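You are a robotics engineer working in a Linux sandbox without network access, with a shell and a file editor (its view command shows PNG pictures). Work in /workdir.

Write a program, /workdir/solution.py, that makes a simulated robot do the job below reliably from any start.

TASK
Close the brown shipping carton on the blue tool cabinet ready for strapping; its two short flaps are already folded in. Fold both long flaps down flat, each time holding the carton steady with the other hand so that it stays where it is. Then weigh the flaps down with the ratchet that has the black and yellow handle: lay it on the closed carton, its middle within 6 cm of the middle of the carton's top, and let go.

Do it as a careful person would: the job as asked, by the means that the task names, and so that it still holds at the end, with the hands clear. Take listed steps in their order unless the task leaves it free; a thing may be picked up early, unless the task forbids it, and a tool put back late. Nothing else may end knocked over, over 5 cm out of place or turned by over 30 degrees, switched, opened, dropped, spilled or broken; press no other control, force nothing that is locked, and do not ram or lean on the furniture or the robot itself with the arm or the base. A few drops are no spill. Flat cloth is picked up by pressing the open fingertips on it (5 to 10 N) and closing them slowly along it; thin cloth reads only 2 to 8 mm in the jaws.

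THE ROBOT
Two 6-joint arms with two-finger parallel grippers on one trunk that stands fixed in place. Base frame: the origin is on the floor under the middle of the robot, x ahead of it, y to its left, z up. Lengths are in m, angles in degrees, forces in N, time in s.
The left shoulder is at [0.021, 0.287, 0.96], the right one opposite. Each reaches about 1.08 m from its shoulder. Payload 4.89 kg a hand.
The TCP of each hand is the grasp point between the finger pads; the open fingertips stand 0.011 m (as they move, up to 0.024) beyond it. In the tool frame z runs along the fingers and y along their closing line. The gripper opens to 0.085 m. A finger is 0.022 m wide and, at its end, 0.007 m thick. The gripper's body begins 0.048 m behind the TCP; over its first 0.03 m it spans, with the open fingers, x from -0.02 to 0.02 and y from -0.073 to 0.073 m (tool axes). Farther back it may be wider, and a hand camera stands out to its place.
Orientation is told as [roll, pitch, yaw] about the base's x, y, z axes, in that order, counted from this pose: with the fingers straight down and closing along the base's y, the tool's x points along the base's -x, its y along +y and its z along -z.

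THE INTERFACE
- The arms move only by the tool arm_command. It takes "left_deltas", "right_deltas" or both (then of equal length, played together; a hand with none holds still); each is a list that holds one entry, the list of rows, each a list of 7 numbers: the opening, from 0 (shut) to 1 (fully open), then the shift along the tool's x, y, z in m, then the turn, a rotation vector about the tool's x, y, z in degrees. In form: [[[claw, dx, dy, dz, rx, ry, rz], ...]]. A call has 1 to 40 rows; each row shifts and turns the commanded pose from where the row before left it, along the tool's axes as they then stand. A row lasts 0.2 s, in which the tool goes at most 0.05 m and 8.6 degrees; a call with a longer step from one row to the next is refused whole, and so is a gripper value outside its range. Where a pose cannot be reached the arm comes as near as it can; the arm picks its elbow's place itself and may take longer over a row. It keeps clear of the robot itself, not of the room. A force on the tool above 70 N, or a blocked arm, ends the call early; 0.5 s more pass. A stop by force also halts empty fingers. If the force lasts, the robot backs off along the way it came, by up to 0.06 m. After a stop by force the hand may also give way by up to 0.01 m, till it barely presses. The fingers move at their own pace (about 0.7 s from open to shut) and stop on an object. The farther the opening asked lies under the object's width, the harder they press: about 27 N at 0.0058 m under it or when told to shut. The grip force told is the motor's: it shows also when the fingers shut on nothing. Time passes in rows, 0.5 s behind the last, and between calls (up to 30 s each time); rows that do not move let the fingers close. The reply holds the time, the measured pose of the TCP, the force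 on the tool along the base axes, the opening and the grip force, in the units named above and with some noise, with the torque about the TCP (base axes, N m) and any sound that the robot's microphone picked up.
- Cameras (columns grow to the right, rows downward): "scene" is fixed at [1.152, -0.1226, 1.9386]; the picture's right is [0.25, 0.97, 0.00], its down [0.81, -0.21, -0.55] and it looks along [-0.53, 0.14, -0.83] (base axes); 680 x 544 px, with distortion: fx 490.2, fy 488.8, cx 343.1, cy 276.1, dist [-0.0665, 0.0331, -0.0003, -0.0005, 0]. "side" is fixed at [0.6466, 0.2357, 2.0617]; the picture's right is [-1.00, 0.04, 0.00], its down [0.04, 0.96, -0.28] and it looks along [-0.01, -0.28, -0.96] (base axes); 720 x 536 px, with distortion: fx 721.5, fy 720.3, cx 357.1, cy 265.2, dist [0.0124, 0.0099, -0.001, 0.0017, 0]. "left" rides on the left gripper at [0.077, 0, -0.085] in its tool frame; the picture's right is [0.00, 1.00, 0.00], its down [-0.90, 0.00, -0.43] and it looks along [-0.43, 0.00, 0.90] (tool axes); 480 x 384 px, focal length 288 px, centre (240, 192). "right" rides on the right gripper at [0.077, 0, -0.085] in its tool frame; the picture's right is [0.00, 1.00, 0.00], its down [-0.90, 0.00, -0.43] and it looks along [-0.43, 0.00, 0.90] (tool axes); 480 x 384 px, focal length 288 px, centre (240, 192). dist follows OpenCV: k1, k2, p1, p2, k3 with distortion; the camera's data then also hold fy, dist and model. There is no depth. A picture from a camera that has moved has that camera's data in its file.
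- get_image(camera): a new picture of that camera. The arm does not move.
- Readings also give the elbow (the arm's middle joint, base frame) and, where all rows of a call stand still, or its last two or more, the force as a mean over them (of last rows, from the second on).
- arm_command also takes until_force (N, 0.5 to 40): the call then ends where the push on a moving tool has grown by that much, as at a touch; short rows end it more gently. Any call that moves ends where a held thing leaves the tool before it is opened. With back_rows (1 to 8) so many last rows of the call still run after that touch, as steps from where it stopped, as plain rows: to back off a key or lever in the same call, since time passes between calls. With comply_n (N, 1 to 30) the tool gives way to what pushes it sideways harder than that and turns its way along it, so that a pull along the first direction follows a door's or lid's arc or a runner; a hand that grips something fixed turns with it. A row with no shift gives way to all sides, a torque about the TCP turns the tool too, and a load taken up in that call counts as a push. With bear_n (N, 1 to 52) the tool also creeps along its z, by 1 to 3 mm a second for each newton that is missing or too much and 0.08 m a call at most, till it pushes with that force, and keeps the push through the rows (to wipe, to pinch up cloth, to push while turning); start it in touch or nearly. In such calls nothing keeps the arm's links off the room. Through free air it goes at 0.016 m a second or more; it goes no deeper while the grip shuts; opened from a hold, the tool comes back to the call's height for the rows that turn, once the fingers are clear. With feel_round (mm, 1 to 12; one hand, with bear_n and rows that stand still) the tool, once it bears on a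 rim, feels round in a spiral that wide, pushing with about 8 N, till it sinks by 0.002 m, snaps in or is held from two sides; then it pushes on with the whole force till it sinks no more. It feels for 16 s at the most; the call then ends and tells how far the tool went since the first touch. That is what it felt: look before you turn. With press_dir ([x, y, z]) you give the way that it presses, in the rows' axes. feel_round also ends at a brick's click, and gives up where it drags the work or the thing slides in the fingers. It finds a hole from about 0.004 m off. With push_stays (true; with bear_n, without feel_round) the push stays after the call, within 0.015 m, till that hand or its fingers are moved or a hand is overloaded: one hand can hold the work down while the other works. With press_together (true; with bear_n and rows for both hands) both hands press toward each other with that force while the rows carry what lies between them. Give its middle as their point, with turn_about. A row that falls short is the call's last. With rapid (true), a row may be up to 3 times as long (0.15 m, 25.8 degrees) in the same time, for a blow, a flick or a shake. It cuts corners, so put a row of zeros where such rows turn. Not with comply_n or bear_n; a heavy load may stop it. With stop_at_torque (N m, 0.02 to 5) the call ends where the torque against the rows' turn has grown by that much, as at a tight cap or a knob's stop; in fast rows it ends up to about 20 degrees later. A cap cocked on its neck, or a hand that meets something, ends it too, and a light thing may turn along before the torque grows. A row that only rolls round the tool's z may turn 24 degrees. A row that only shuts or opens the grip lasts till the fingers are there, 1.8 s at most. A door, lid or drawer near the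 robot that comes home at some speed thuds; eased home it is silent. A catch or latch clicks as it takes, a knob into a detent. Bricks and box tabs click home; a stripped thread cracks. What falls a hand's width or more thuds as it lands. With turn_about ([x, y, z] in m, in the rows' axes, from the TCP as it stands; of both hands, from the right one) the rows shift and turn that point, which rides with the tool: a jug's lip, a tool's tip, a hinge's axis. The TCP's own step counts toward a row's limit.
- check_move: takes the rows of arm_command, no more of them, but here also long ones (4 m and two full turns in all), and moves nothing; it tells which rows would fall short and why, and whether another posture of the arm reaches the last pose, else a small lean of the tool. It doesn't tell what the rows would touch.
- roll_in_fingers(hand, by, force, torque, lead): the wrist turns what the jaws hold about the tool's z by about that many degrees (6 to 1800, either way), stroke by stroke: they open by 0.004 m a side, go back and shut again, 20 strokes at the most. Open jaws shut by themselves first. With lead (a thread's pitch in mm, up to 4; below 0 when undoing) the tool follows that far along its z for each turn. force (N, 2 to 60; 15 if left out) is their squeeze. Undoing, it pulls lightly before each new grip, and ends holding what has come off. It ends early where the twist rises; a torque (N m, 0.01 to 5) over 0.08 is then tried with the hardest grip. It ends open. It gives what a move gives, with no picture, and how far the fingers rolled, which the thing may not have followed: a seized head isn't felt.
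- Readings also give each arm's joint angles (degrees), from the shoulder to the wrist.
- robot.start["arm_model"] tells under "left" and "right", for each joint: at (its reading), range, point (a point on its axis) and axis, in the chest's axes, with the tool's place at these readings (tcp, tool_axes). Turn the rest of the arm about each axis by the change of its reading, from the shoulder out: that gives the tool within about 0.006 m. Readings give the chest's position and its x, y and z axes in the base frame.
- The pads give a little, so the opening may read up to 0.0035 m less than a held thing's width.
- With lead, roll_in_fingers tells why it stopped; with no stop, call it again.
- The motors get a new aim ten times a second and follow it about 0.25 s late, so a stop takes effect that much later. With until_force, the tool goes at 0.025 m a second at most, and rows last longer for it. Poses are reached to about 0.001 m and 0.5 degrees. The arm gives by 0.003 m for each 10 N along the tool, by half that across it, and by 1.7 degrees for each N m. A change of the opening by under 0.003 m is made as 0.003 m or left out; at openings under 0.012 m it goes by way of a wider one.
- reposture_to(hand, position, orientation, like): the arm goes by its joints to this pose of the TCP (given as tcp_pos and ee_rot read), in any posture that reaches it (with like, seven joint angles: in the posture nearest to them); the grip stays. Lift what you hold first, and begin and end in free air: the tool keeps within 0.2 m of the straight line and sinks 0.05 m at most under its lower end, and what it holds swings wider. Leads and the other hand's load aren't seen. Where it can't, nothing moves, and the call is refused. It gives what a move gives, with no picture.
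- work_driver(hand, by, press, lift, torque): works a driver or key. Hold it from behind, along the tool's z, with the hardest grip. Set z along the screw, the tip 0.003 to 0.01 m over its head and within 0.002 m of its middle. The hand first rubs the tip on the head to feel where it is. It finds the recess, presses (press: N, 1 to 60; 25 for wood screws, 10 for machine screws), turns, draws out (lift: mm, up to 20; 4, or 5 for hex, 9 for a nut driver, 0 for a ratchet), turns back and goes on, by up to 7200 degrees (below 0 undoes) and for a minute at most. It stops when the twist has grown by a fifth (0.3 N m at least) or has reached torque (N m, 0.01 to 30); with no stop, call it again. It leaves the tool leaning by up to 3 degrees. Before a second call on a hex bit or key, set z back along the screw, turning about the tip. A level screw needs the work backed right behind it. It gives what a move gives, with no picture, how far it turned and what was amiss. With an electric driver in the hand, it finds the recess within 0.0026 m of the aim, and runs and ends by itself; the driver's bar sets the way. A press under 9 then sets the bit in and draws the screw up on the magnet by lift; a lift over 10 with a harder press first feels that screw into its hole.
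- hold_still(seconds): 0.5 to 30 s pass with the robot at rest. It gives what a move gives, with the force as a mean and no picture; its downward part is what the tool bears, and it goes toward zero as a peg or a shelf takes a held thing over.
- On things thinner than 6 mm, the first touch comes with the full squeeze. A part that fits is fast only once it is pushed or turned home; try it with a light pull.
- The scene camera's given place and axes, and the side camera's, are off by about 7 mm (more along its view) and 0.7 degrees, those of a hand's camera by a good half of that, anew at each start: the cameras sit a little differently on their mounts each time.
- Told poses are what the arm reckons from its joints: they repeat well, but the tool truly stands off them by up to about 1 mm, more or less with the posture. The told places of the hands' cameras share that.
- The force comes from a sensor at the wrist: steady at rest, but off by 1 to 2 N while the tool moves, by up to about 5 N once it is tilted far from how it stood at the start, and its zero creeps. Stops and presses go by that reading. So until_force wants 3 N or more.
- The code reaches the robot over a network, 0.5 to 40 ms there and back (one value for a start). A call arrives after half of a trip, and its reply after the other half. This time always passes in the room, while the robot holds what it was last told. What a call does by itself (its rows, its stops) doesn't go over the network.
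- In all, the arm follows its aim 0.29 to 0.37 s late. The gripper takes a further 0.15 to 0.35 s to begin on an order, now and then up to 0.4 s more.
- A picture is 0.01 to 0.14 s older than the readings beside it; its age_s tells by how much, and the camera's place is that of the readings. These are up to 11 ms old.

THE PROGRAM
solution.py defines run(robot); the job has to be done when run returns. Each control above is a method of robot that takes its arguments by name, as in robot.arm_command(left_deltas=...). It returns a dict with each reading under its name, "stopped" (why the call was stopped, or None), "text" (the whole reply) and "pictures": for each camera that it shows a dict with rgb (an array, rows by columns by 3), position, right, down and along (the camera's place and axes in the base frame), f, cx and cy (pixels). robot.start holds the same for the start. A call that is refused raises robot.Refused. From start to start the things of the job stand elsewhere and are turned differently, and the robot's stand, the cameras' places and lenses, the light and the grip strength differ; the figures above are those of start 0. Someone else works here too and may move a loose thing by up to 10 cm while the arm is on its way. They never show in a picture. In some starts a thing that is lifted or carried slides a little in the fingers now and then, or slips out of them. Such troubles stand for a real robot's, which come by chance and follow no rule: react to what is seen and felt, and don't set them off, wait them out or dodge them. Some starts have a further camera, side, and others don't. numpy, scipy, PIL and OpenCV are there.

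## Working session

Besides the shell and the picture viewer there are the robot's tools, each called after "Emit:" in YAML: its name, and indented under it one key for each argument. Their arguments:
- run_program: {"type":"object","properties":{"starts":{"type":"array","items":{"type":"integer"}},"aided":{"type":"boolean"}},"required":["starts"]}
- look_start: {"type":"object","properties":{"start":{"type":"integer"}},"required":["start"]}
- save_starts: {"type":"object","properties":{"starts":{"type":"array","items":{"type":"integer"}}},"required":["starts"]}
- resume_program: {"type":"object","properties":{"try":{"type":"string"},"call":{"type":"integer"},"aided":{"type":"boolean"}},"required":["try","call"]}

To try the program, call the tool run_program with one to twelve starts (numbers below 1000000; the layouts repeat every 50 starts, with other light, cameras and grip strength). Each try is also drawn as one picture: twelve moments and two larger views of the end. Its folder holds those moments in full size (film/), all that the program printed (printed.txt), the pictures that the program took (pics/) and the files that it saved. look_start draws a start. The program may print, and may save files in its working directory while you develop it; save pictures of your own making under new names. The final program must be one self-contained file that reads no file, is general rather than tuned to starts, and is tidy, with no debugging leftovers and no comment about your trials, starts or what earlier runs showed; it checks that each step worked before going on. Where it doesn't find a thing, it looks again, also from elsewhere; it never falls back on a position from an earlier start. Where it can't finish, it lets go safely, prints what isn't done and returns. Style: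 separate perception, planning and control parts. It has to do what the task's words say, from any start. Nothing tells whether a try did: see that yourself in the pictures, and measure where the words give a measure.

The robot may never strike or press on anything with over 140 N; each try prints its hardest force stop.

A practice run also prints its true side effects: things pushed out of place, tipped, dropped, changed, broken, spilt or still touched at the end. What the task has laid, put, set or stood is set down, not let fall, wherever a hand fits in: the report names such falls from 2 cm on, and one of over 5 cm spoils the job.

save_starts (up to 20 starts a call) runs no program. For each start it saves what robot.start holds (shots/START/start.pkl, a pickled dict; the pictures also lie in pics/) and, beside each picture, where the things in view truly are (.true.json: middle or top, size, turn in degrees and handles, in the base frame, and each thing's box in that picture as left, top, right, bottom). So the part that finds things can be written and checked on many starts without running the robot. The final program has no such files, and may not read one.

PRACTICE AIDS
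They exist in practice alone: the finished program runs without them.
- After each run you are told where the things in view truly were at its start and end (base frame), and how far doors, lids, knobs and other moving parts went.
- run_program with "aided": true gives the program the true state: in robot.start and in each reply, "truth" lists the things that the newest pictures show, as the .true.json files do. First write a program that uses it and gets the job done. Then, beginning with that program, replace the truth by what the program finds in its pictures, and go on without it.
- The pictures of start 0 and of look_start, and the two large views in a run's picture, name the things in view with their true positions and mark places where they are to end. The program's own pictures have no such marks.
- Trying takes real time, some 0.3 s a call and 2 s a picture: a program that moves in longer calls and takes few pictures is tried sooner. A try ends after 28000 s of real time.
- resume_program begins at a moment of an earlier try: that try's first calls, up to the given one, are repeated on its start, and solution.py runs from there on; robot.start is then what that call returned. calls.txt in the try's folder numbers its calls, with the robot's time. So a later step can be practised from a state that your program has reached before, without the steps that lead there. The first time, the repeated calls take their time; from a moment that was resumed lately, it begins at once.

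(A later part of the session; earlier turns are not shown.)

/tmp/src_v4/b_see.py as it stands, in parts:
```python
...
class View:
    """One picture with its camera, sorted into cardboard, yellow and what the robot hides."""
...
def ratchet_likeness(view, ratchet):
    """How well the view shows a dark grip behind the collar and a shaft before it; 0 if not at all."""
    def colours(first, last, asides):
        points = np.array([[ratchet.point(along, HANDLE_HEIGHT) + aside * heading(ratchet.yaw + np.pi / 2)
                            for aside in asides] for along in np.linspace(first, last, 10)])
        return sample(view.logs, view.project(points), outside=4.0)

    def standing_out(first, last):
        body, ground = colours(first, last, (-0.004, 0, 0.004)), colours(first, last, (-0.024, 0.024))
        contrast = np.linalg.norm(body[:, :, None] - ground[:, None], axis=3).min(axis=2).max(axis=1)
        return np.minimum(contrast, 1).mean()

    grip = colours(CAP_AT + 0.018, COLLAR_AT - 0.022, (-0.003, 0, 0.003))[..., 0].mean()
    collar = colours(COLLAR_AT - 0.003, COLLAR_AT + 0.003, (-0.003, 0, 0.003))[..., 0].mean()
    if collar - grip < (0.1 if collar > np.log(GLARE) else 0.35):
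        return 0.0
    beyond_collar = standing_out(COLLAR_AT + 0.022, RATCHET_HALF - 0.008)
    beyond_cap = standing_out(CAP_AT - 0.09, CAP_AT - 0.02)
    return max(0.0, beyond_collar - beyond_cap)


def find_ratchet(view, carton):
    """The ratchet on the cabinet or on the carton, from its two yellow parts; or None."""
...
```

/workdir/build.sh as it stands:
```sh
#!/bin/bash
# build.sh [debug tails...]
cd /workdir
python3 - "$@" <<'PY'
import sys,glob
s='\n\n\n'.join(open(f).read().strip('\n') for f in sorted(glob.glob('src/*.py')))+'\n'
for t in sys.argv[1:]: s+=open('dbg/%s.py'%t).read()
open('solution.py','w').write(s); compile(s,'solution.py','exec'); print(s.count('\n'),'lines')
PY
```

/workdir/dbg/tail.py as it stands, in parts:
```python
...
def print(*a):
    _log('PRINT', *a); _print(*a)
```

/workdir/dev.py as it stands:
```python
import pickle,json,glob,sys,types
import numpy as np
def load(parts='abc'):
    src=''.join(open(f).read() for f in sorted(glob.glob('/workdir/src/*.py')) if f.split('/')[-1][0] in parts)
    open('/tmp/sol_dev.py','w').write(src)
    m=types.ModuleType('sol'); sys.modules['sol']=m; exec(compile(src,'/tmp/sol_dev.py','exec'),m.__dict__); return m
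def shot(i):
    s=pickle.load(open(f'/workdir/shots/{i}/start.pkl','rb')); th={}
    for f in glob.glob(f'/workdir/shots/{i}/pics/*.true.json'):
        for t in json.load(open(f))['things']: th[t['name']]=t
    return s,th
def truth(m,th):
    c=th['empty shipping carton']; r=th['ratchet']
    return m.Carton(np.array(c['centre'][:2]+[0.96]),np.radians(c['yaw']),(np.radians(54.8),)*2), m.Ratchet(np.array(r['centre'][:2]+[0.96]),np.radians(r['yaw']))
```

```bash
cd /workdir; export OMP_NUM_THREADS=1 OPENBLAS_NUM_THREADS=1; (timeout 560 python3 t_dir.py 0 & sleep 1; timeout 560 python3 t_dir.py 1; wait); cat > t_dir2.py <<'E'
import pickle,numpy as np
D=sum([pickle.load(open(f'/tmp/dir{k}.pkl','rb')) for k in (0,1)],[])
def con(P,k=0.0):
    body,ground=P[:,1:4],P[:,[0,4]]
    c=np.linalg.norm(body[:,:,None]-ground[:,None],axis=3).min(axis=2).max(axis=1)
    return np.clip(c-k*np.linalg.norm(ground[:,0]-ground[:,1],axis=1),0,1).mean()
def bright(P,k=0.0):
    body,ground=P[:,1:4].mean(axis=2).max(axis=1),P[:,[0,4]].mean(axis=2)
    return np.clip(body-ground.max(axis=1),0,1).mean()
F={'old':lambda P:con(P[:10])-con(P[10:]),
   'cap1':lambda P:con(P[:10])-con(P[10:],1),
   'cap.5':lambda P:con(P[:10])-con(P[10:],.5),
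   'both.5':lambda P:con(P[:10],.5)-con(P[10:],.5),
   'both1':lambda P:con(P[:10],1)-con(P[10:],1),
   'c.3,1':lambda P:con(P[:10],.3)-con(P[10:],1),
   'bright':lambda P:bright(P[:10])-bright(P[10:])}
close=np.array([d[1]<0.36 for d in D]); print(len(D),close.sum())
for n,f in F.items():
    T=np.array([[f(d[4]),f(d[5])] for d in D]); o=n
    for sel in (close,~close):
        t=T[sel]; flip=(t[:,1]>t[:,0])&(t[:,1]>.12); miss=(t.max(axis=1)<=.12)
        o+='  | flips %d misses %d worst true %s margin %s'%(flip.sum(),miss.sum(),np.sort(t[:,0])[:4].round(2),np.sort(t[:,0]-t[:,1])[:4].round(2))
    print(o)
S=np.array([d[3]/d[2] for d in D]); print('size ratio close',np.percentile(S[close],[0,1,5,50]).round(2),'far',np.percentile(S[~close],[0,1,5,50]).round(2))
E
python3 t_dir2.py
```

```text
434
457
891 106
old  | flips 0 misses 2 worst true [0.   0.01 0.19 0.28] margin [0.05 0.05 0.31 0.65]  | flips 5 misses 28 worst true [-0.74 -0.72 -0.17 -0.17] margin [-1.5  -1.39 -0.31 -0.27]
cap1  | flips 0 misses 0 worst true [0.27 0.47 0.55 0.57] margin [0.28 0.58 0.69 0.78]  | flips 16 misses 2 worst true [-0.16 -0.07 -0.02 -0.01] margin [-0.99 -0.74 -0.28 -0.21]
cap.5  | flips 0 misses 0 worst true [0.22 0.43 0.5  0.51] margin [0.25 0.54 0.69 0.85]  | flips 16 misses 2 worst true [-0.19 -0.16 -0.03 -0.02] margin [-0.99 -0.86 -0.45 -0.34]
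both.5  | flips 0 misses 0 worst true [0.19 0.3  0.33 0.42] margin [0.35 0.88 0.89 0.94]  | flips 9 misses 24 worst true [-0.28 -0.26 -0.24 -0.2 ] margin [-0.68 -0.57 -0.56 -0.51]
both1  | flips 0 misses 0 worst true [0.2  0.21 0.24 0.29] margin [0.4  0.68 0.8  0.8 ]  | flips 5 misses 30 worst true [-0.19 -0.18 -0.17 -0.15] margin [-0.38 -0.36 -0.34 -0.33]
c.3,1  | flips 0 misses 0 worst true [0.26 0.4  0.45 0.47] margin [0.37 0.79 0.79 0.92]  | flips 11 misses 16 worst true [-0.19 -0.07 -0.04 -0.02] margin [-0.56 -0.47 -0.4  -0.38]
bright  | flips 0 misses 0 worst true [0.24 0.26 0.27 0.32] margin [0.67 0.72 0.88 0.89]  | flips 1 misses 25 worst true [-0.17 -0.13 -0.11 -0.07] margin [-0.32 -0.25 -0.2  -0.14]
size ratio close [1.03 1.04 1.07 1.11] far [0.31 0.69 0.89 1.1 ]
```

```bash
cd /workdir; python3 - <<'E'
s=open('t_dir2.py').read()
a=s.index("F={"); b=s.index("close=")
s=s[:a]+"""F={'old+bright':lambda P:con(P[:10])-con(P[10:])+bright(P[:10])-bright(P[10:]),
 'old+2bright':lambda P:con(P[:10])-con(P[10:])+2*(bright(P[:10])-bright(P[10:])),
 'cap.5+bright':lambda P:con(P[:10])-con(P[10:],.5)+bright(P[:10])-bright(P[10:]),
 'both.5+bright':lambda P:con(P[:10],.5)-con(P[10:],.5)+bright(P[:10])-bright(P[10:])}
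"""+s[b:]
exec(s)
for k in np.argsort([F['old+bright'](d[4]) if d[1]<.36 else 9 for d in D])[:4]: print(D[k][0],round(F['old+bright'](D[k][4]),2))
E
```

```text
891 106
old+bright  | flips 0 misses 0 worst true [0.54 0.62 0.69 0.7 ] margin [1.24 1.39 1.6  1.62]  | flips 6 misses 15 worst true [-0.88 -0.86 -0.22 -0.17] margin [-1.71 -1.71 -0.37 -0.35]
old+2bright  | flips 0 misses 0 worst true [0.78 0.96 1.03 1.05] margin [2.07 2.17 2.39 2.78]  | flips 7 misses 9 worst true [-1.05 -0.97 -0.27 -0.2 ] margin [-2.03 -1.91 -0.46 -0.41]
cap.5+bright  | flips 0 misses 0 worst true [0.77 0.8  0.84 0.86] margin [1.47 1.55 1.65 1.81]  | flips 15 misses 2 worst true [-0.36 -0.28 -0.05 -0.04] margin [-1.19 -1.18 -0.33 -0.27]
both.5+bright  | flips 0 misses 0 worst true [0.54 0.6  0.8  0.85] margin [1.55 1.66 1.82 1.91]  | flips 9 misses 15 worst true [-0.36 -0.31 -0.22 -0.21] margin [-0.66 -0.56 -0.49 -0.38]
size ratio close [1.03 1.04 1.07 1.11] far [0.31 0.69 0.89 1.1 ]
runs/027_start31/pics/097_left.png 0.54
runs/027_start25/pics/090_left.png 0.62
runs/014_start12/pics/105_right.png 0.69
runs/031_start46/pics/111_right.png 0.7
```

```bash
cd /workdir; cp -r src /tmp/src_v5; cp solution.py /tmp/solution_031.py; python3 - <<'E'
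p='src/b_see.py'; s=open(p).read()
a="""        return np.minimum(contrast, 1).mean()
"""
b="""        shine = body.mean(axis=2).max(axis=1) - ground.mean(axis=2).max(axis=1)
        return np.clip(contrast, 0, 1).mean() + np.clip(shine, 0, 1).mean()
"""
assert a in s; s=s.replace(a,b)
s=s.replace("a dark grip behind the collar and a shaft before it;","a dark grip behind the collar and a bright shaft before it;")
open(p,'w').write(s)
E
./build.sh; awk 'length>110{print FILENAME":"FNR": "length}' solution.py
cat > t_cmp.py <<'E'
import dev,json,cv2,glob,sys,numpy as np,collections
sys.path.insert(0,'/tmp'); import solution_031 as o
m=dev.load('ab'); part=int(sys.argv[1]); N=collections.Counter()
def kind(q,c,r):
    if q is None: return 'none'
    if q.middle[2]>1.1: return 'top' if np.linalg.norm(q.middle[:2]-c.foot[:2])<0.035 else 'TOP?'
    return 'start' if np.linalg.norm(q.middle-r.middle)<0.025 else 'else'
for d in sorted(glob.glob('runs/02[789]*')+glob.glob('runs/03*')+glob.glob('runs/015*'))[part::2]:
    c,r=dev.truth(m,dev.shot(int(d.split('start')[1])%50)[1]); F=sorted(glob.glob(d+'/pics/*.png'))
    k=28 if not d.startswith('runs/027') else 21
    for f in F[k:k+5]+F[-4:]:
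        p=json.load(open(f[:-4]+'.json')); p['rgb']=cv2.imread(f)[...,::-1]
        v=m.View(f.split('_')[-1][:-4],p,np.array([[0,0,-5,.01]]))
        a,b=kind(o.find_ratchet(v,c),c,r),kind(m.find_ratchet(v,c),c,r); N[a,b]+=1
        if a!=b and b not in('top','start'): print(f,a,b)
print(dict(N))
E
export OMP_NUM_THREADS=1 OPENBLAS_NUM_THREADS=1; (timeout 560 python3 t_cmp.py 0 & sleep 1; timeout 560 python3 t_cmp.py 1; wait)
```

```text
1359 lines
runs/028_start72/pics/143_scene.png top none
{('else', 'else'): 7, ('start', 'start'): 56, ('none', 'none'): 78, ('top', 'top'): 101, ('TOP?', 'start'): 1, ('else', 'top'): 1, ('none', 'top'): 4, ('TOP?', 'TOP?'): 2, ('none', 'start'): 1, ('top', 'none'): 1}
runs/015_start27/pics/122_right.png TOP? none
runs/028_start61/pics/075_right.png else none
{('start', 'start'): 62, ('none', 'none'): 85, ('top', 'top'): 98, ('TOP?', 'TOP?'): 2, ('TOP?', 'none'): 1, ('else', 'none'): 1, ('none', 'top'): 2, ('none', 'start'): 1}
```

```bash
cd /workdir; sed -i "s/if a!=b and b not in('top','start'): print(f,a,b)/if b in('TOP?','else'): q=m.find_ratchet(v,c); print(f,F.index(f)-len(F),a,b,(q.middle-c.foot).round(3),(q.middle-r.middle).round(3))/" t_cmp.py; export OMP_NUM_THREADS=1 OPENBLAS_NUM_THREADS=1; (timeout 560 python3 t_cmp.py 0 & sleep 1; timeout 560 python3 t_cmp.py 1; wait) | grep runs; timeout 250 python3 t_see.py scene,left,right,side $(seq 40 89) | tail -12
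```

```text
runs/015_start20/pics/123_left.png -2 TOP? TOP? [0.111 0.02  0.188] [ 0.189 -0.265  0.188]
runs/027_start37/pics/103_scene.png -4 TOP? TOP? [-0.041  0.007  0.188] [ 0.007 -0.386  0.188]
runs/015_start18/pics/075_scene.png -19 else else [-0.156  0.283  0.   ] [-0.033 -0.001  0.   ]
runs/015_start18/pics/095_scene.png -15 else else [-0.156  0.283  0.   ] [-0.033 -0.001  0.   ]
runs/015_start36/pics/077_scene.png -19 else else [-0.091  0.377  0.   ] [-0.018  0.018  0.   ]
runs/015_start36/pics/096_scene.png -15 else else [-0.091  0.377  0.   ] [-0.018  0.018  0.   ]
runs/027_start25/pics/104_scene.png -4 TOP? TOP? [-0.049  0.015  0.188] [-0.038 -0.329  0.188]
runs/027_start29/pics/119_scene.png -4 TOP? TOP? [-0.008 -0.056  0.188] [ 0.    -0.322  0.188]
runs/027_start35/pics/056_scene.png -16 else else [ 0.063 -0.3    0.   ] [0.011 0.029 0.   ]
runs/027_start35/pics/071_scene.png -13 else else [ 0.063 -0.3    0.   ] [0.011 0.029 0.   ]
runs/028_start63/pics/095_left.png -15 else else [0.056 0.207 0.   ] [ 0.042 -0.095  0.   ]
50 0.9s [ 4.9  1.1 -9.  -0.2  0.5 -0.6] 0.97 ['-1,-5,-1', '-1,-7,2', '-', '-3,-4,0']
51 0.9s [ 1.5 -0.1 -8.  -0.1  0.2 -1. ] 0.99 ['-2,-1,0', '-', '6,3,-0', '-1,4,-1']
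59 0.9s [ 0.2  0.3 -2.4 -0.2 -0.1  0. ] 0.98 ['-107,3,179', '-3,-2,-2', '-4,-1,-1', '-1,1,-0']
67 0.9s [ 2.9 -2.2 -8.3 -0.3 -0.1 -0.1] 0.99 ['-7,-2,-1', '-3,-4,2', '-7,-3,-8', '-7,-4,1']
74 0.9s [ 4.1  1.5 -9.  -0.  -0.8  1.3] 0.98 ['1,3,-1', '4,15,-0', '6,2,-0', '2,2,-0']
76 0.9s [-1.5  0.3 -3.2  0.2  0.5 -0.5] 0.98 ['-', '-97,2,-179', '-1,2,1', '-0,1,-1']
mean [ 1.  -0.7 -2.8 -0.1 -0.1  0.1] sd [2.4 2.3 3.3 0.3 0.6 0.6] max [6.3 6.8 9.  0.7 2.  1.3]
```

```bash
cd /workdir; ./build.sh; md5sum solution.py
```

```text
1359 lines
ad538ccb8a5ee77bbc25adca19fd8758  solution.py
```

Emit:
run_program:
  starts: [96,94,98,99,91,177,180,212,239,257]

```text
start 96: the program ran to its end; ended at 189 s after 102 calls; force stops 0; side effects: none; picture: runs/033_start96/film.png
truly, at the start (base frame, m): empty shipping carton middle [0.672, -0.225, 1.051], turned 0.0 degrees; empty shipping carton front flap middle [0.672, -0.305, 1.192], turned to -35.2 degrees (shut -90.0, open 60.0); empty shipping carton back flap middle [0.672, -0.145, 1.192], turned to -35.2 degrees (shut -90.0, open 60.0); ratchet middle [0.673, 0.203, 0.976], turned -143.0 degrees; empty shipping carton left flap middle [0.566, -0.225, 1.142], turned to -90.0 degrees (shut -90.0, open 60.0); aluminium block middle [0.612, -0.225, 1.016], turned -90.0 degrees; empty shipping carton right flap middle [0.778, -0.225, 1.142], turned to -90.0 degrees (shut -90.0, open 60.0)
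truly, at the end (base frame, m): empty shipping carton middle [0.674, -0.224, 1.051], turned 0.0 degrees; empty shipping carton front flap middle [0.674, -0.281, 1.147], turned to -90.0 degrees (shut -90.0, open 60.0); empty shipping carton back flap middle [0.674, -0.168, 1.147], turned to -90.0 degrees (shut -90.0, open 60.0); ratchet middle [0.672, -0.226, 1.165], turned -90.0 degrees; empty shipping carton left flap middle [0.568, -0.224, 1.142], turned to -90.0 degrees (shut -90.0, open 60.0)
truly, parts that move: empty shipping carton front flap turns from -90 (shut) to 60 (open) degrees: -35.2 at the start, -90 to -35.2 on the way, -90 at the end; empty shipping carton back flap turns from -90 (shut) to 60 (open) degrees: -35.2 at the start, -90 to -35.2 on the way, -90 at the end; empty shipping carton left flap turns from -90 (shut) to 60 (open) degrees: -90 at the start, -90 to -90 on the way, -90 at the end; empty shipping carton right flap turns from -90 (shut) to 60 (open) degrees: -90 at the start, -90 to -90 on the way, -90 at the end; top tool cabinet drawer slides from 0 (shut) to 375 (open) mm: 0 at the start, 0 to 0 on the way, 0 at the end
Done: the carton is closed and the ratchet lies on it.

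start 94: the program ran to its end; ended at 192 s after 102 calls; force stops 0; side effects: none; picture: runs/033_start94/film.png
truly, at the start (base frame, m): empty shipping carton middle [0.65, -0.24, 1.051], turned -180.0 degrees; empty shipping carton front flap middle [0.65, -0.16, 1.192], turned to -35.2 degrees (shut -90.0, open 60.0); empty shipping carton back flap middle [0.65, -0.32, 1.192], turned to -35.2 degrees (shut -90.0, open 60.0); ratchet middle [0.572, -0.065, 0.976], turned 15.0 degrees; empty shipping carton right flap middle [0.544, -0.24, 1.142], turned to -90.0 degrees (shut -90.0, open 60.0)
truly, at the end (base frame, m): empty shipping carton middle [0.651, -0.238, 1.051], turned 180.0 degrees; empty shipping carton front flap middle [0.651, -0.182, 1.147], turned to -90.0 degrees (shut -90.0, open 60.0); empty shipping carton back flap middle [0.651, -0.295, 1.147], turned to -90.0 degrees (shut -90.0, open 60.0); ratchet middle [0.656, -0.243, 1.165], turned 90.0 degrees; empty shipping carton right flap middle [0.545, -0.238, 1.142], turned to -90.0 degrees (shut -90.0, open 60.0)
truly, parts that move: empty shipping carton front flap turns from -90 (shut) to 60 (open) degrees: -35.2 at the start, -90 to -35.2 on the way, -90 at the end; empty shipping carton back flap turns from -90 (shut) to 60 (open) degrees: -35.2 at the start, -90 to -35.2 on the way, -90 at the end; empty shipping carton right flap turns from -90 (shut) to 60 (open) degrees: -90 at the start, -90 to -90 on the way, -90 at the end; empty shipping carton left flap turns from -90 (shut) to 60 (open) degrees: -90 at the start, -90 to -90 on the way, -90 at the end; top tool cabinet drawer slides from 0 (shut) to 375 (open) mm: 0 at the start, 0 to 0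 on the way, 0 at the end; spray bottle trigger turns from 0 (shut) to 20 (open) degrees: -0 at the start, -0 to -0 on the way, -0 at the end
Done: the carton is closed and the ratchet lies on it.

start 98: the program ran to its end; ended at 196 s after 102 calls; force stops 0; side effects: none; picture: runs/033_start98/film.png
truly, at the start (base frame, m): empty shipping carton middle [0.581, 0.135, 1.051], turned 7.0 degrees; empty shipping carton front flap middle [0.591, 0.056, 1.192], turned to -35.2 degrees (shut -90.0, open 60.0); empty shipping carton back flap middle [0.571, 0.214, 1.192], turned to -35.2 degrees (shut -90.0, open 60.0); ratchet middle [0.561, -0.178, 0.976], turned -113.0 degrees; empty shipping carton left flap middle [0.476, 0.121, 1.142], turned to -90.0 degrees (shut -90.0, open 60.0); aluminium block middle [0.522, 0.127, 1.016], turned -83.0 degrees; empty shipping carton right flap middle [0.686, 0.149, 1.142], turned to -90.0 degrees (shut -90.0, open 60.0); spanner middle [0.479, -0.2, 0.964], turned -90.0 degrees; aluminium block middle [0.641, 0.143, 1.016], turned -83.0 degrees
truly, at the end (base frame, m): empty shipping carton middle [0.583, 0.135, 1.051], turned 7.0 degrees; empty shipping carton front flap middle [0.591, 0.079, 1.147], turned to -90.0 degrees (shut -90.0, open 60.0); empty shipping carton back flap middle [0.576, 0.191, 1.147], turned to -90.0 degrees (shut -90.0, open 60.0); ratchet middle [0.582, 0.126, 1.165], turned -83.0 degrees; empty shipping carton left flap middle [0.478, 0.121, 1.142], turned to -90.0 degrees (shut -90.0, open 60.0)
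truly, parts that move: empty shipping carton front flap turns from -90 (shut) to 60 (open) degrees: -35.2 at the start, -90 to -35.2 on the way, -90 at the end; empty shipping carton back flap turns from -90 (shut) to 60 (open) degrees: -35.2 at the start, -90 to -35.2 on the way, -90 at the end; empty shipping carton left flap turns from -90 (shut) to 60 (open) degrees: -90 at the start, -90 to -90 on the way, -90 at the end; empty shipping carton right flap turns from -90 (shut) to 60 (open) degrees: -90 at the start, -90 to -90 on the way, -90 at the end; top tool cabinet drawer slides from 0 (shut) to 375 (open) mm: 0 at the start, 0 to 0 on the way, 0 at the end; second tool cabinet drawer slides from 0 (shut) to 375 (open) mm: 0 at the start, 0 to 0 on the way, 0 at the end; third tool cabinet drawer slides from 0 (shut) to 375 (open) mm: 0 at the start, 0 to 0 on the way, 0 at the end
Done: the carton is closed and the ratchet lies on it.

start 99: the program ran to its end; ended at 198 s after 102 calls; force stops 0; side effects: none; picture: runs/033_start99/film.png
truly, at the start (base frame, m): empty shipping carton middle [0.63, -0.241, 1.051], turned 152.0 degrees; empty shipping carton front flap middle [0.668, -0.171, 1.192], turned to -35.2 degrees (shut -90.0, open 60.0); empty shipping carton back flap middle [0.592, -0.311, 1.192], turned to -35.2 degrees (shut -90.0, open 60.0); ratchet middle [0.527, 0.117, 0.976], turned -12.0 degrees; empty shipping carton right flap middle [0.537, -0.191, 1.142], turned to -90.0 degrees (shut -90.0, open 60.0); aluminium block middle [0.577, -0.212, 1.016], turned 62.0 degrees; empty shipping carton left flap middle [0.723, -0.291, 1.142], turned to -90.0 degrees (shut -90.0, open 60.0)
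truly, at the end (base frame, m): empty shipping carton middle [0.632, -0.242, 1.051], turned 152.0 degrees; empty shipping carton front flap middle [0.659, -0.193, 1.147], turned to -90.0 degrees (shut -90.0, open 60.0); empty shipping carton back flap middle [0.605, -0.292, 1.147], turned to -90.0 degrees (shut -90.0, open 60.0); ratchet middle [0.637, -0.245, 1.165], turned 62.0 degrees; empty shipping carton right flap middle [0.539, -0.192, 1.142], turned to -90.0 degrees (shut -90.0, open 60.0); spray bottle trigger middle [0.476, 0.564, 1.105], turned to -0.0 degrees (shut 0.0, open 20.0); empty shipping carton left flap middle [0.726, -0.293, 1.142], turned to -90.0 degrees (shut -90.0, open 60.0)
truly, parts that move: empty shipping carton front flap turns from -90 (shut) to 60 (open) degrees: -35.2 at the start, -90 to -35.2 on the way, -90 at the end; empty shipping carton back flap turns from -90 (shut) to 60 (open) degrees: -35.2 at the start, -90 to -35.2 on the way, -90 at the end; empty shipping carton right flap turns from -90 (shut) to 60 (open) degrees: -90 at the start, -90 to -90 on the way, -90 at the end; empty shipping carton left flap turns from -90 (shut) to 60 (open) degrees: -90 at the start, -90 to -90 on the way, -90 at the end; spray bottle trigger turns from 0 (shut) to 20 (open) degrees: -0 at the start, -0 to -0 on the way, -0 at the end; top tool cabinet drawer slides from 0 (shut) to 375 (open) mm: 0 at the start, 0 to 0 on the way, 0 at the end; second tool cabinet drawer slides from 0 (shut) to 375 (open) mm: 0 at the start, 0 to 0 on the way, 0 at the end; third tool cabinet drawer slides from 0 (shut) to 375 (open) mm: 0 at the start, 0 to 0 on the way, 0 at the end
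Done: the carton is closed and the ratchet lies on it.

start 91: the program ran to its end; ended at 180 s after 102 calls; force stops 0; side effects: none; picture: runs/033_start91/film.png
truly, at the start (base frame, m): empty shipping carton middle [0.643, -0.168, 1.051], turned -13.0 degrees; empty shipping carton front flap middle [0.625, -0.246, 1.192], turned to -35.3 degrees (shut -90.0, open 60.0); empty shipping carton back flap middle [0.661, -0.09, 1.192], turned to -35.2 degrees (shut -90.0, open 60.0); ratchet middle [0.715, 0.102, 0.976], turned 69.0 degrees; empty shipping carton left flap middle [0.54, -0.144, 1.142], turned to -90.0 degrees (shut -90.0, open 60.0); aluminium block middle [0.585, -0.154, 1.016], turned -103.0 degrees; empty shipping carton right flap middle [0.747, -0.192, 1.142], turned to -90.0 degrees (shut -90.0, open 60.0)
truly, at the end (base frame, m): empty shipping carton middle [0.646, -0.168, 1.051], turned -13.0 degrees; empty shipping carton front flap middle [0.634, -0.223, 1.147], turned to -90.0 degrees (shut -90.0, open 60.0); empty shipping carton back flap middle [0.659, -0.113, 1.147], turned to -90.0 degrees (shut -90.0, open 60.0); ratchet middle [0.649, -0.172, 1.165], turned 97.0 degrees; empty shipping carton left flap middle [0.543, -0.144, 1.142], turned to -90.0 degrees (shut -90.0, open 60.0)
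truly, parts that move: empty shipping carton front flap turns from -90 (shut) to 60 (open) degrees: -35.3 at the start, -90 to -35.3 on the way, -90 at the end; empty shipping carton back flap turns from -90 (shut) to 60 (open) degrees: -35.2 at the start, -90 to -35.2 on the way, -90 at the end; empty shipping carton left flap turns from -90 (shut) to 60 (open) degrees: -90 at the start, -90 to -90 on the way, -90 at the end; empty shipping carton right flap turns from -90 (shut) to 60 (open) degrees: -90 at the start, -90 to -90 on the way, -90 at the end; top tool cabinet drawer slides from 0 (shut) to 375 (open) mm: 0 at the start, 0 to 0 on the way, 0 at the end; second tool cabinet drawer slides from 0 (shut) to 375 (open) mm: 0 at the start, 0 to 0 on the way, 0 at the end; third tool cabinet drawer slides from 0 (shut) to 375 (open) mm: 0 at the start, 0 to 0 on the way, 0 at the end; fourth tool cabinet drawer slides from 0 (shut) to 375 (open) mm: 0 at the start, 0 to 0 on the way, 0 at the end
Done: the carton is closed and the ratchet lies on it.

start 177: the program ran to its end; ended at 186 s after 104 calls; force stops 0; side effects: none; picture: runs/033_start177/film.png
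truly, at the start (base frame, m): empty shipping carton middle [0.848, 0.058, 1.051], turned -166.0 degrees; empty shipping carton front flap middle [0.828, 0.135, 1.192], turned to -35.2 degrees (shut -90.0, open 60.0); empty shipping carton back flap middle [0.868, -0.02, 1.192], turned to -35.2 degrees (shut -90.0, open 60.0); ratchet middle [0.884, -0.152, 0.976], turned 175.0 degrees; empty shipping carton right flap middle [0.745, 0.032, 1.142], turned to -90.0 degrees (shut -90.0, open 60.0)
truly, at the end (base frame, m): empty shipping carton middle [0.85, 0.057, 1.051], turned -166.0 degrees; empty shipping carton front flap middle [0.836, 0.111, 1.147], turned to -90.0 degrees (shut -90.0, open 60.0); empty shipping carton back flap middle [0.864, 0.002, 1.147], turned to -90.0 degrees (shut -90.0, open 60.0); ratchet middle [0.851, 0.053, 1.165], turned -135.0 degrees
truly, parts that move: empty shipping carton front flap turns from -90 (shut) to 60 (open) degrees: -35.2 at the start, -90 to -35.2 on the way, -90 at the end; empty shipping carton back flap turns from -90 (shut) to 60 (open) degrees: -35.2 at the start, -90 to -35.2 on the way, -90 at the end; empty shipping carton right flap turns from -90 (shut) to 60 (open) degrees: -90 at the start, -90 to -90 on the way, -90 at the end; top tool cabinet drawer slides from 0 (shut) to 375 (open) mm: 0 at the start, 0 to 0 on the way, 0 at the end; empty shipping carton left flap turns from -90 (shut) to 60 (open) degrees: -90 at the start, -90 to -90 on the way, -90 at the end; second tool cabinet drawer slides from 0 (shut) to 375 (open) mm: 0 at the start, 0 to 0 on the way, 0 at the end; third tool cabinet drawer slides from 0 (shut) to 375 (open) mm: 0 at the start, 0 to 0 on the way, 0 at the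 end
Done: the carton is closed and the ratchet lies on it.

start 180: the program ran to its end; ended at 186 s after 102 calls; force stops 0; side effects: none; picture: runs/033_start180/film.png
truly, at the start (base frame, m): empty shipping carton middle [0.85, 0.088, 1.051], turned 0.0 degrees; empty shipping carton front flap middle [0.85, 0.008, 1.192], turned to -35.2 degrees (shut -90.0, open 60.0); empty shipping carton back flap middle [0.85, 0.168, 1.192], turned to -35.2 degrees (shut -90.0, open 60.0); ratchet middle [0.889, -0.172, 0.976], turned 76.0 degrees
truly, at the end (base frame, m): empty shipping carton middle [0.853, 0.088, 1.051], turned 0.0 degrees; empty shipping carton front flap middle [0.853, 0.032, 1.147], turned to -90.0 degrees (shut -90.0, open 60.0); empty shipping carton back flap middle [0.853, 0.145, 1.147], turned to -90.0 degrees (shut -90.0, open 60.0); ratchet middle [0.848, 0.085, 1.165], turned 50.0 degrees
truly, parts that move: empty shipping carton front flap turns from -90 (shut) to 60 (open) degrees: -35.2 at the start, -90 to -35.2 on the way, -90 at the end; empty shipping carton back flap turns from -90 (shut) to 60 (open) degrees: -35.2 at the start, -90 to -35.2 on the way, -90 at the end; empty shipping carton left flap turns from -90 (shut) to 60 (open) degrees: -90 at the start, -90 to -90 on the way, -90 at the end; empty shipping carton right flap turns from -90 (shut) to 60 (open) degrees: -90 at the start, -90 to -90 on the way, -90 at the end; top tool cabinet drawer slides from 0 (shut) to 375 (open) mm: 0 at the start, 0 to 0 on the way, 0 at the end; second tool cabinet drawer slides from 0 (shut) to 375 (open) mm: 0 at the start, 0 to 0 on the way, 0 at the end; third tool cabinet drawer slides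 from 0 (shut) to 375 (open) mm: 0 at the start, 0 to 0 on the way, 0 at the end
Done: the carton is closed and the ratchet lies on it.

start 212: the program ran to its end; ended at 214 s after 115 calls; force stops 0; side effects: none; picture: runs/033_start212/film.png
truly, at the start (base frame, m): empty shipping carton middle [0.6, 0.148, 1.051], turned 0.0 degrees; empty shipping carton front flap middle [0.6, 0.068, 1.192], turned to -35.2 degrees (shut -90.0, open 60.0); empty shipping carton back flap middle [0.6, 0.228, 1.192], turned to -35.2 degrees (shut -90.0, open 60.0); ratchet middle [0.65, -0.198, 0.976], turned -140.0 degrees; empty shipping carton left flap middle [0.494, 0.148, 1.142], turned to -90.0 degrees (shut -90.0, open 60.0); spanner middle [0.45, -0.102, 0.964], turned -90.0 degrees; aluminium block middle [0.54, 0.148, 1.016], turned -90.0 degrees; empty shipping carton right flap middle [0.706, 0.148, 1.142], turned to -90.0 degrees (shut -90.0, open 60.0)
truly, at the end (base frame, m): empty shipping carton middle [0.603, 0.148, 1.051], turned 0.0 degrees; empty shipping carton front flap middle [0.603, 0.092, 1.147], turned to -90.0 degrees (shut -90.0, open 60.0); empty shipping carton back flap middle [0.603, 0.205, 1.147], turned to -90.0 degrees (shut -90.0, open 60.0); ratchet middle [0.607, 0.15, 1.165], turned -90.0 degrees; empty shipping carton left flap middle [0.497, 0.148, 1.142], turned to -90.0 degrees (shut -90.0, open 60.0)
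truly, parts that move: empty shipping carton front flap turns from -90 (shut) to 60 (open) degrees: -35.2 at the start, -90 to -35.2 on the way, -90 at the end; empty shipping carton back flap turns from -90 (shut) to 60 (open) degrees: -35.2 at the start, -90 to -35.2 on the way, -90 at the end; empty shipping carton left flap turns from -90 (shut) to 60 (open) degrees: -90 at the start, -90 to -90 on the way, -90 at the end; empty shipping carton right flap turns from -90 (shut) to 60 (open) degrees: -90 at the start, -90 to -90 on the way, -90 at the end; top tool cabinet drawer slides from 0 (shut) to 375 (open) mm: 0 at the start, 0 to 0 on the way, 0 at the end; second tool cabinet drawer slides from 0 (shut) to 375 (open) mm: 0 at the start, 0 to 0 on the way, 0 at the end; third tool cabinet drawer slides from 0 (shut) to 375 (open) mm: 0 at the start, 0 to 0 on the way, 0 at the end
Setback: the ratchet does not show where it lay.
Done: the carton is closed and the ratchet lies on it.

start 239: the program ran to its end; ended at 198 s after 104 calls; force stops 0; side effects: none; picture: runs/033_start239/film.png
truly, at the start (base frame, m): empty shipping carton middle [0.612, -0.041, 1.051], turned -92.0 degrees; empty shipping carton front flap middle [0.532, -0.037, 1.192], turned to -35.2 degrees (shut -90.0, open 60.0); empty shipping carton back flap middle [0.692, -0.044, 1.192], turned to -35.2 degrees (shut -90.0, open 60.0); ratchet middle [0.63, 0.19, 0.976], turned -172.0 degrees; empty shipping carton right flap middle [0.607, -0.147, 1.142], turned to -90.0 degrees (shut -90.0, open 60.0); empty shipping carton left flap middle [0.617, 0.065, 1.142], turned to -90.0 degrees (shut -90.0, open 60.0); aluminium block middle [0.609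, -0.101, 1.016], turned 178.0 degrees
truly, at the end (base frame, m): empty shipping carton middle [0.614, -0.039, 1.051], turned -93.0 degrees; empty shipping carton front flap middle [0.557, -0.037, 1.147], turned to -90.0 degrees (shut -90.0, open 60.0); empty shipping carton back flap middle [0.67, -0.042, 1.147], turned to -90.0 degrees (shut -90.0, open 60.0); ratchet middle [0.612, -0.039, 1.165], turned 177.0 degrees; empty shipping carton right flap middle [0.609, -0.145, 1.142], turned to -90.0 degrees (shut -90.0, open 60.0); spray bottle trigger middle [0.476, 0.564, 1.105], turned to -0.0 degrees (shut 0.0, open 20.0)
truly, parts that move: empty shipping carton front flap turns from -90 (shut) to 60 (open) degrees: -35.2 at the start, -90 to -35.2 on the way, -90 at the end; empty shipping carton back flap turns from -90 (shut) to 60 (open) degrees: -35.2 at the start, -90 to -35.2 on the way, -90 at the end; empty shipping carton right flap turns from -90 (shut) to 60 (open) degrees: -90 at the start, -90 to -90 on the way, -90 at the end; empty shipping carton left flap turns from -90 (shut) to 60 (open) degrees: -90 at the start, -90 to -90 on the way, -90 at the end; spray bottle trigger turns from 0 (shut) to 20 (open) degrees: -0 at the start, -0 to -0 on the way, -0 at the end; top tool cabinet drawer slides from 0 (shut) to 375 (open) mm: 0 at the start, 0 to 0 on the way, 0 at the end
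Done: the carton is closed and the ratchet lies on it.

start 257: the program ran to its end; ended at 193 s after 102 calls; force stops 0; side effects: none; picture: runs/033_start257/film.png
truly, at the start (base frame, m): empty shipping carton middle [0.572, -0.262, 1.051], turned -90.0 degrees; empty shipping carton front flap middle [0.492, -0.263, 1.192], turned to -35.2 degrees (shut -90.0, open 60.0); empty shipping carton back flap middle [0.652, -0.261, 1.192], turned to -35.2 degrees (shut -90.0, open 60.0); ratchet middle [0.604, 0.119, 0.976], turned -4.0 degrees; empty shipping carton right flap middle [0.573, -0.368, 1.142], turned to -90.0 degrees (shut -90.0, open 60.0); empty shipping carton left flap middle [0.571, -0.156, 1.142], turned to -90.0 degrees (shut -90.0, open 60.0); aluminium block middle [0.573, -0.322, 1.016], turned -179.0 degrees; aluminium block middle [0.571, -0.202, 1.016], turned -180.0 degrees
truly, at the end (base frame, m): empty shipping carton middle [0.572, -0.265, 1.051], turned -89.0 degrees; empty shipping carton front flap middle [0.516, -0.266, 1.147], turned to -90.0 degrees (shut -90.0, open 60.0); empty shipping carton back flap middle [0.629, -0.264, 1.147], turned to -90.0 degrees (shut -90.0, open 60.0); ratchet middle [0.567, -0.262, 1.165], turned 0.0 degrees; empty shipping carton right flap middle [0.573, -0.371, 1.142], turned to -90.0 degrees (shut -90.0, open 60.0); empty shipping carton left flap middle [0.571, -0.159, 1.142], turned to -90.0 degrees (shut -90.0, open 60.0); spray bottle trigger middle [0.476, 0.564, 1.105], turned to -0.0 degrees (shut 0.0, open 20.0); aluminium block middle [0.573, -0.325, 1.016], turned -179.0 degrees
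truly, parts that move: empty shipping carton front flap turns from -90 (shut) to 60 (open) degrees: -35.2 at the start, -90 to -35.2 on the way, -90 at the end; empty shipping carton back flap turns from -90 (shut) to 60 (open) degrees: -35.2 at the start, -90 to -35.2 on the way, -90 at the end; empty shipping carton right flap turns from -90 (shut) to 60 (open) degrees: -90 at the start, -90 to -90 on the way, -90 at the end; empty shipping carton left flap turns from -90 (shut) to 60 (open) degrees: -90 at the start, -90 to -90 on the way, -90 at the end; spray bottle trigger turns from 0 (shut) to 20 (open) degrees: -0 at the start, -0 to -0 on the way, -0 at the end; top tool cabinet drawer slides from 0 (shut) to 375 (open) mm: 0 at the start, 0 to 0 on the way, 0 at the end
Done: the carton is closed and the ratchet lies on it.
```

```bash
cd /workdir; md5sum solution.py; grep -c "debug\|_log\|truth" solution.py; python3 - <<'E'
import glob,cv2,numpy as np
T=[]
for s in (96,94,98,99,91,177,180,212,239,257):
    f=sorted(glob.glob(f'runs/033_start{s}/pics/*_side.png'))
    T.append(cv2.putText(cv2.resize(cv2.imread(f[-1]),(320,238)),str(s),(5,20),0,.7,(0,255,0),2))
f=sorted(glob.glob('runs/033_start212/pics/*_side.png'))
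T.append(cv2.putText(cv2.resize(cv2.addWeighted(cv2.imread(f[-4]),.5,cv2.imread(f[-3]),.5,20),(320,238)),'212 before/after',(5,20),0,.7,(0,255,0),2)); T.append(np.zeros_like(T[0]))
cv2.imwrite('v/ends.png',np.vstack([np.hstack(T[k:k+4]) for k in (0,4,8)]))
E
```

```text
ad538ccb8a5ee77bbc25adca19fd8758  solution.py
0
```

View /workdir/v/ends.png

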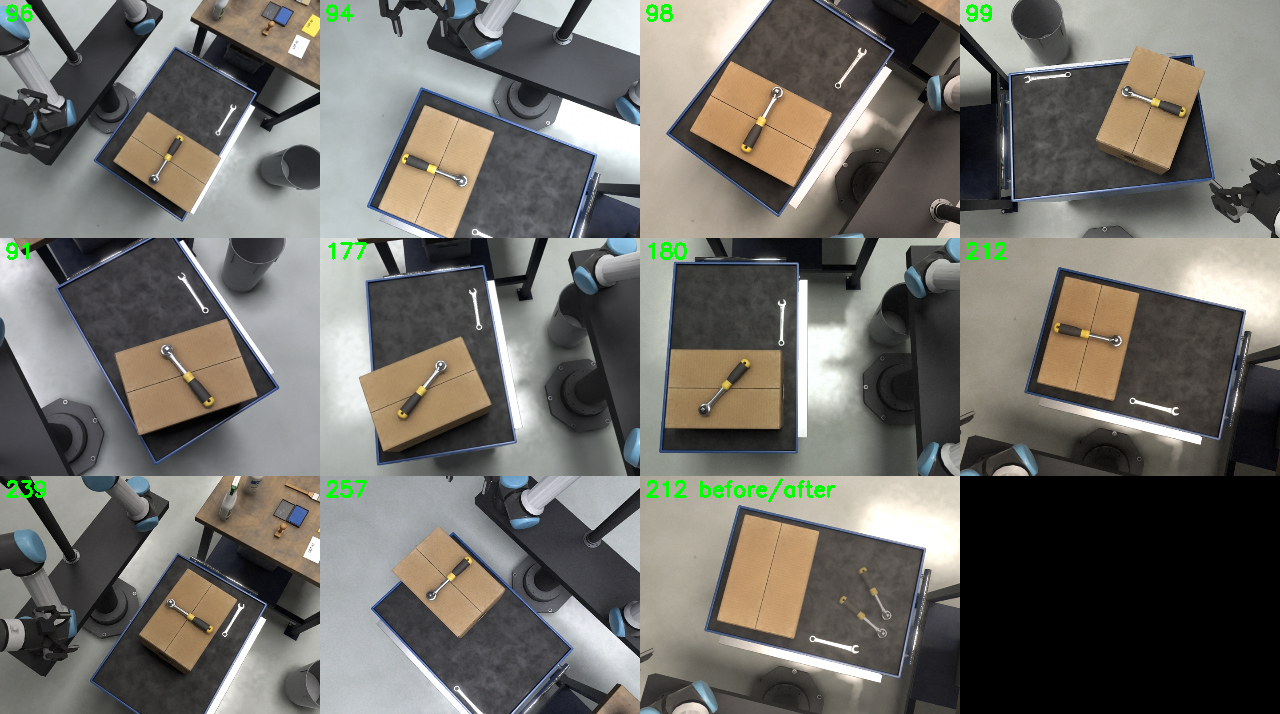

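```bash
cd /workdir; for r in 014 028 029 030 031 033; do echo "== $r ($(ls -d runs/${r}_* | wc -l))"; grep -H -E "Setback|Not done" runs/${r}_*/printed.txt | sed 's/runs\/[0-9]*_//; s/\/printed.txt//'; done
```

```text
== 014 (4)
== 028 (12)
start57:Setback: the ratchet does not show where it lay.
start72:Setback: the ratchet slipped out of the fingers.
== 029 (12)
start11024:Setback: the ratchet does not show where it lay.
start12035:Setback: the ratchet does not show where it lay.
start2027:Setback: the ratchet does not show where it lay.
start4039:Setback: the ratchet does not show where it lay.
start7004:Setback: the ratchet does not show where it lay.
start9018:Setback: the ratchet does not show where it lay.
== 030 (3)
start2:Setback: the ratchet slipped out of the fingers.
start2027:Setback: the ratchet slipped out of the fingers.
== 031 (10)
start41:Setback: the ratchet slipped out of the fingers.
start41:Setback: the ratchet slipped out of the fingers.
start46:Setback: the ratchet is not where it seemed to be.
start46:Setback: the ratchet slipped out of the fingers.
start46:Setback: the ratchet slipped out of the fingers.
start49:Setback: the ratchet slipped out of the fingers.
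== 033 (10)
start212:Setback: the ratchet does not show where it lay.
```

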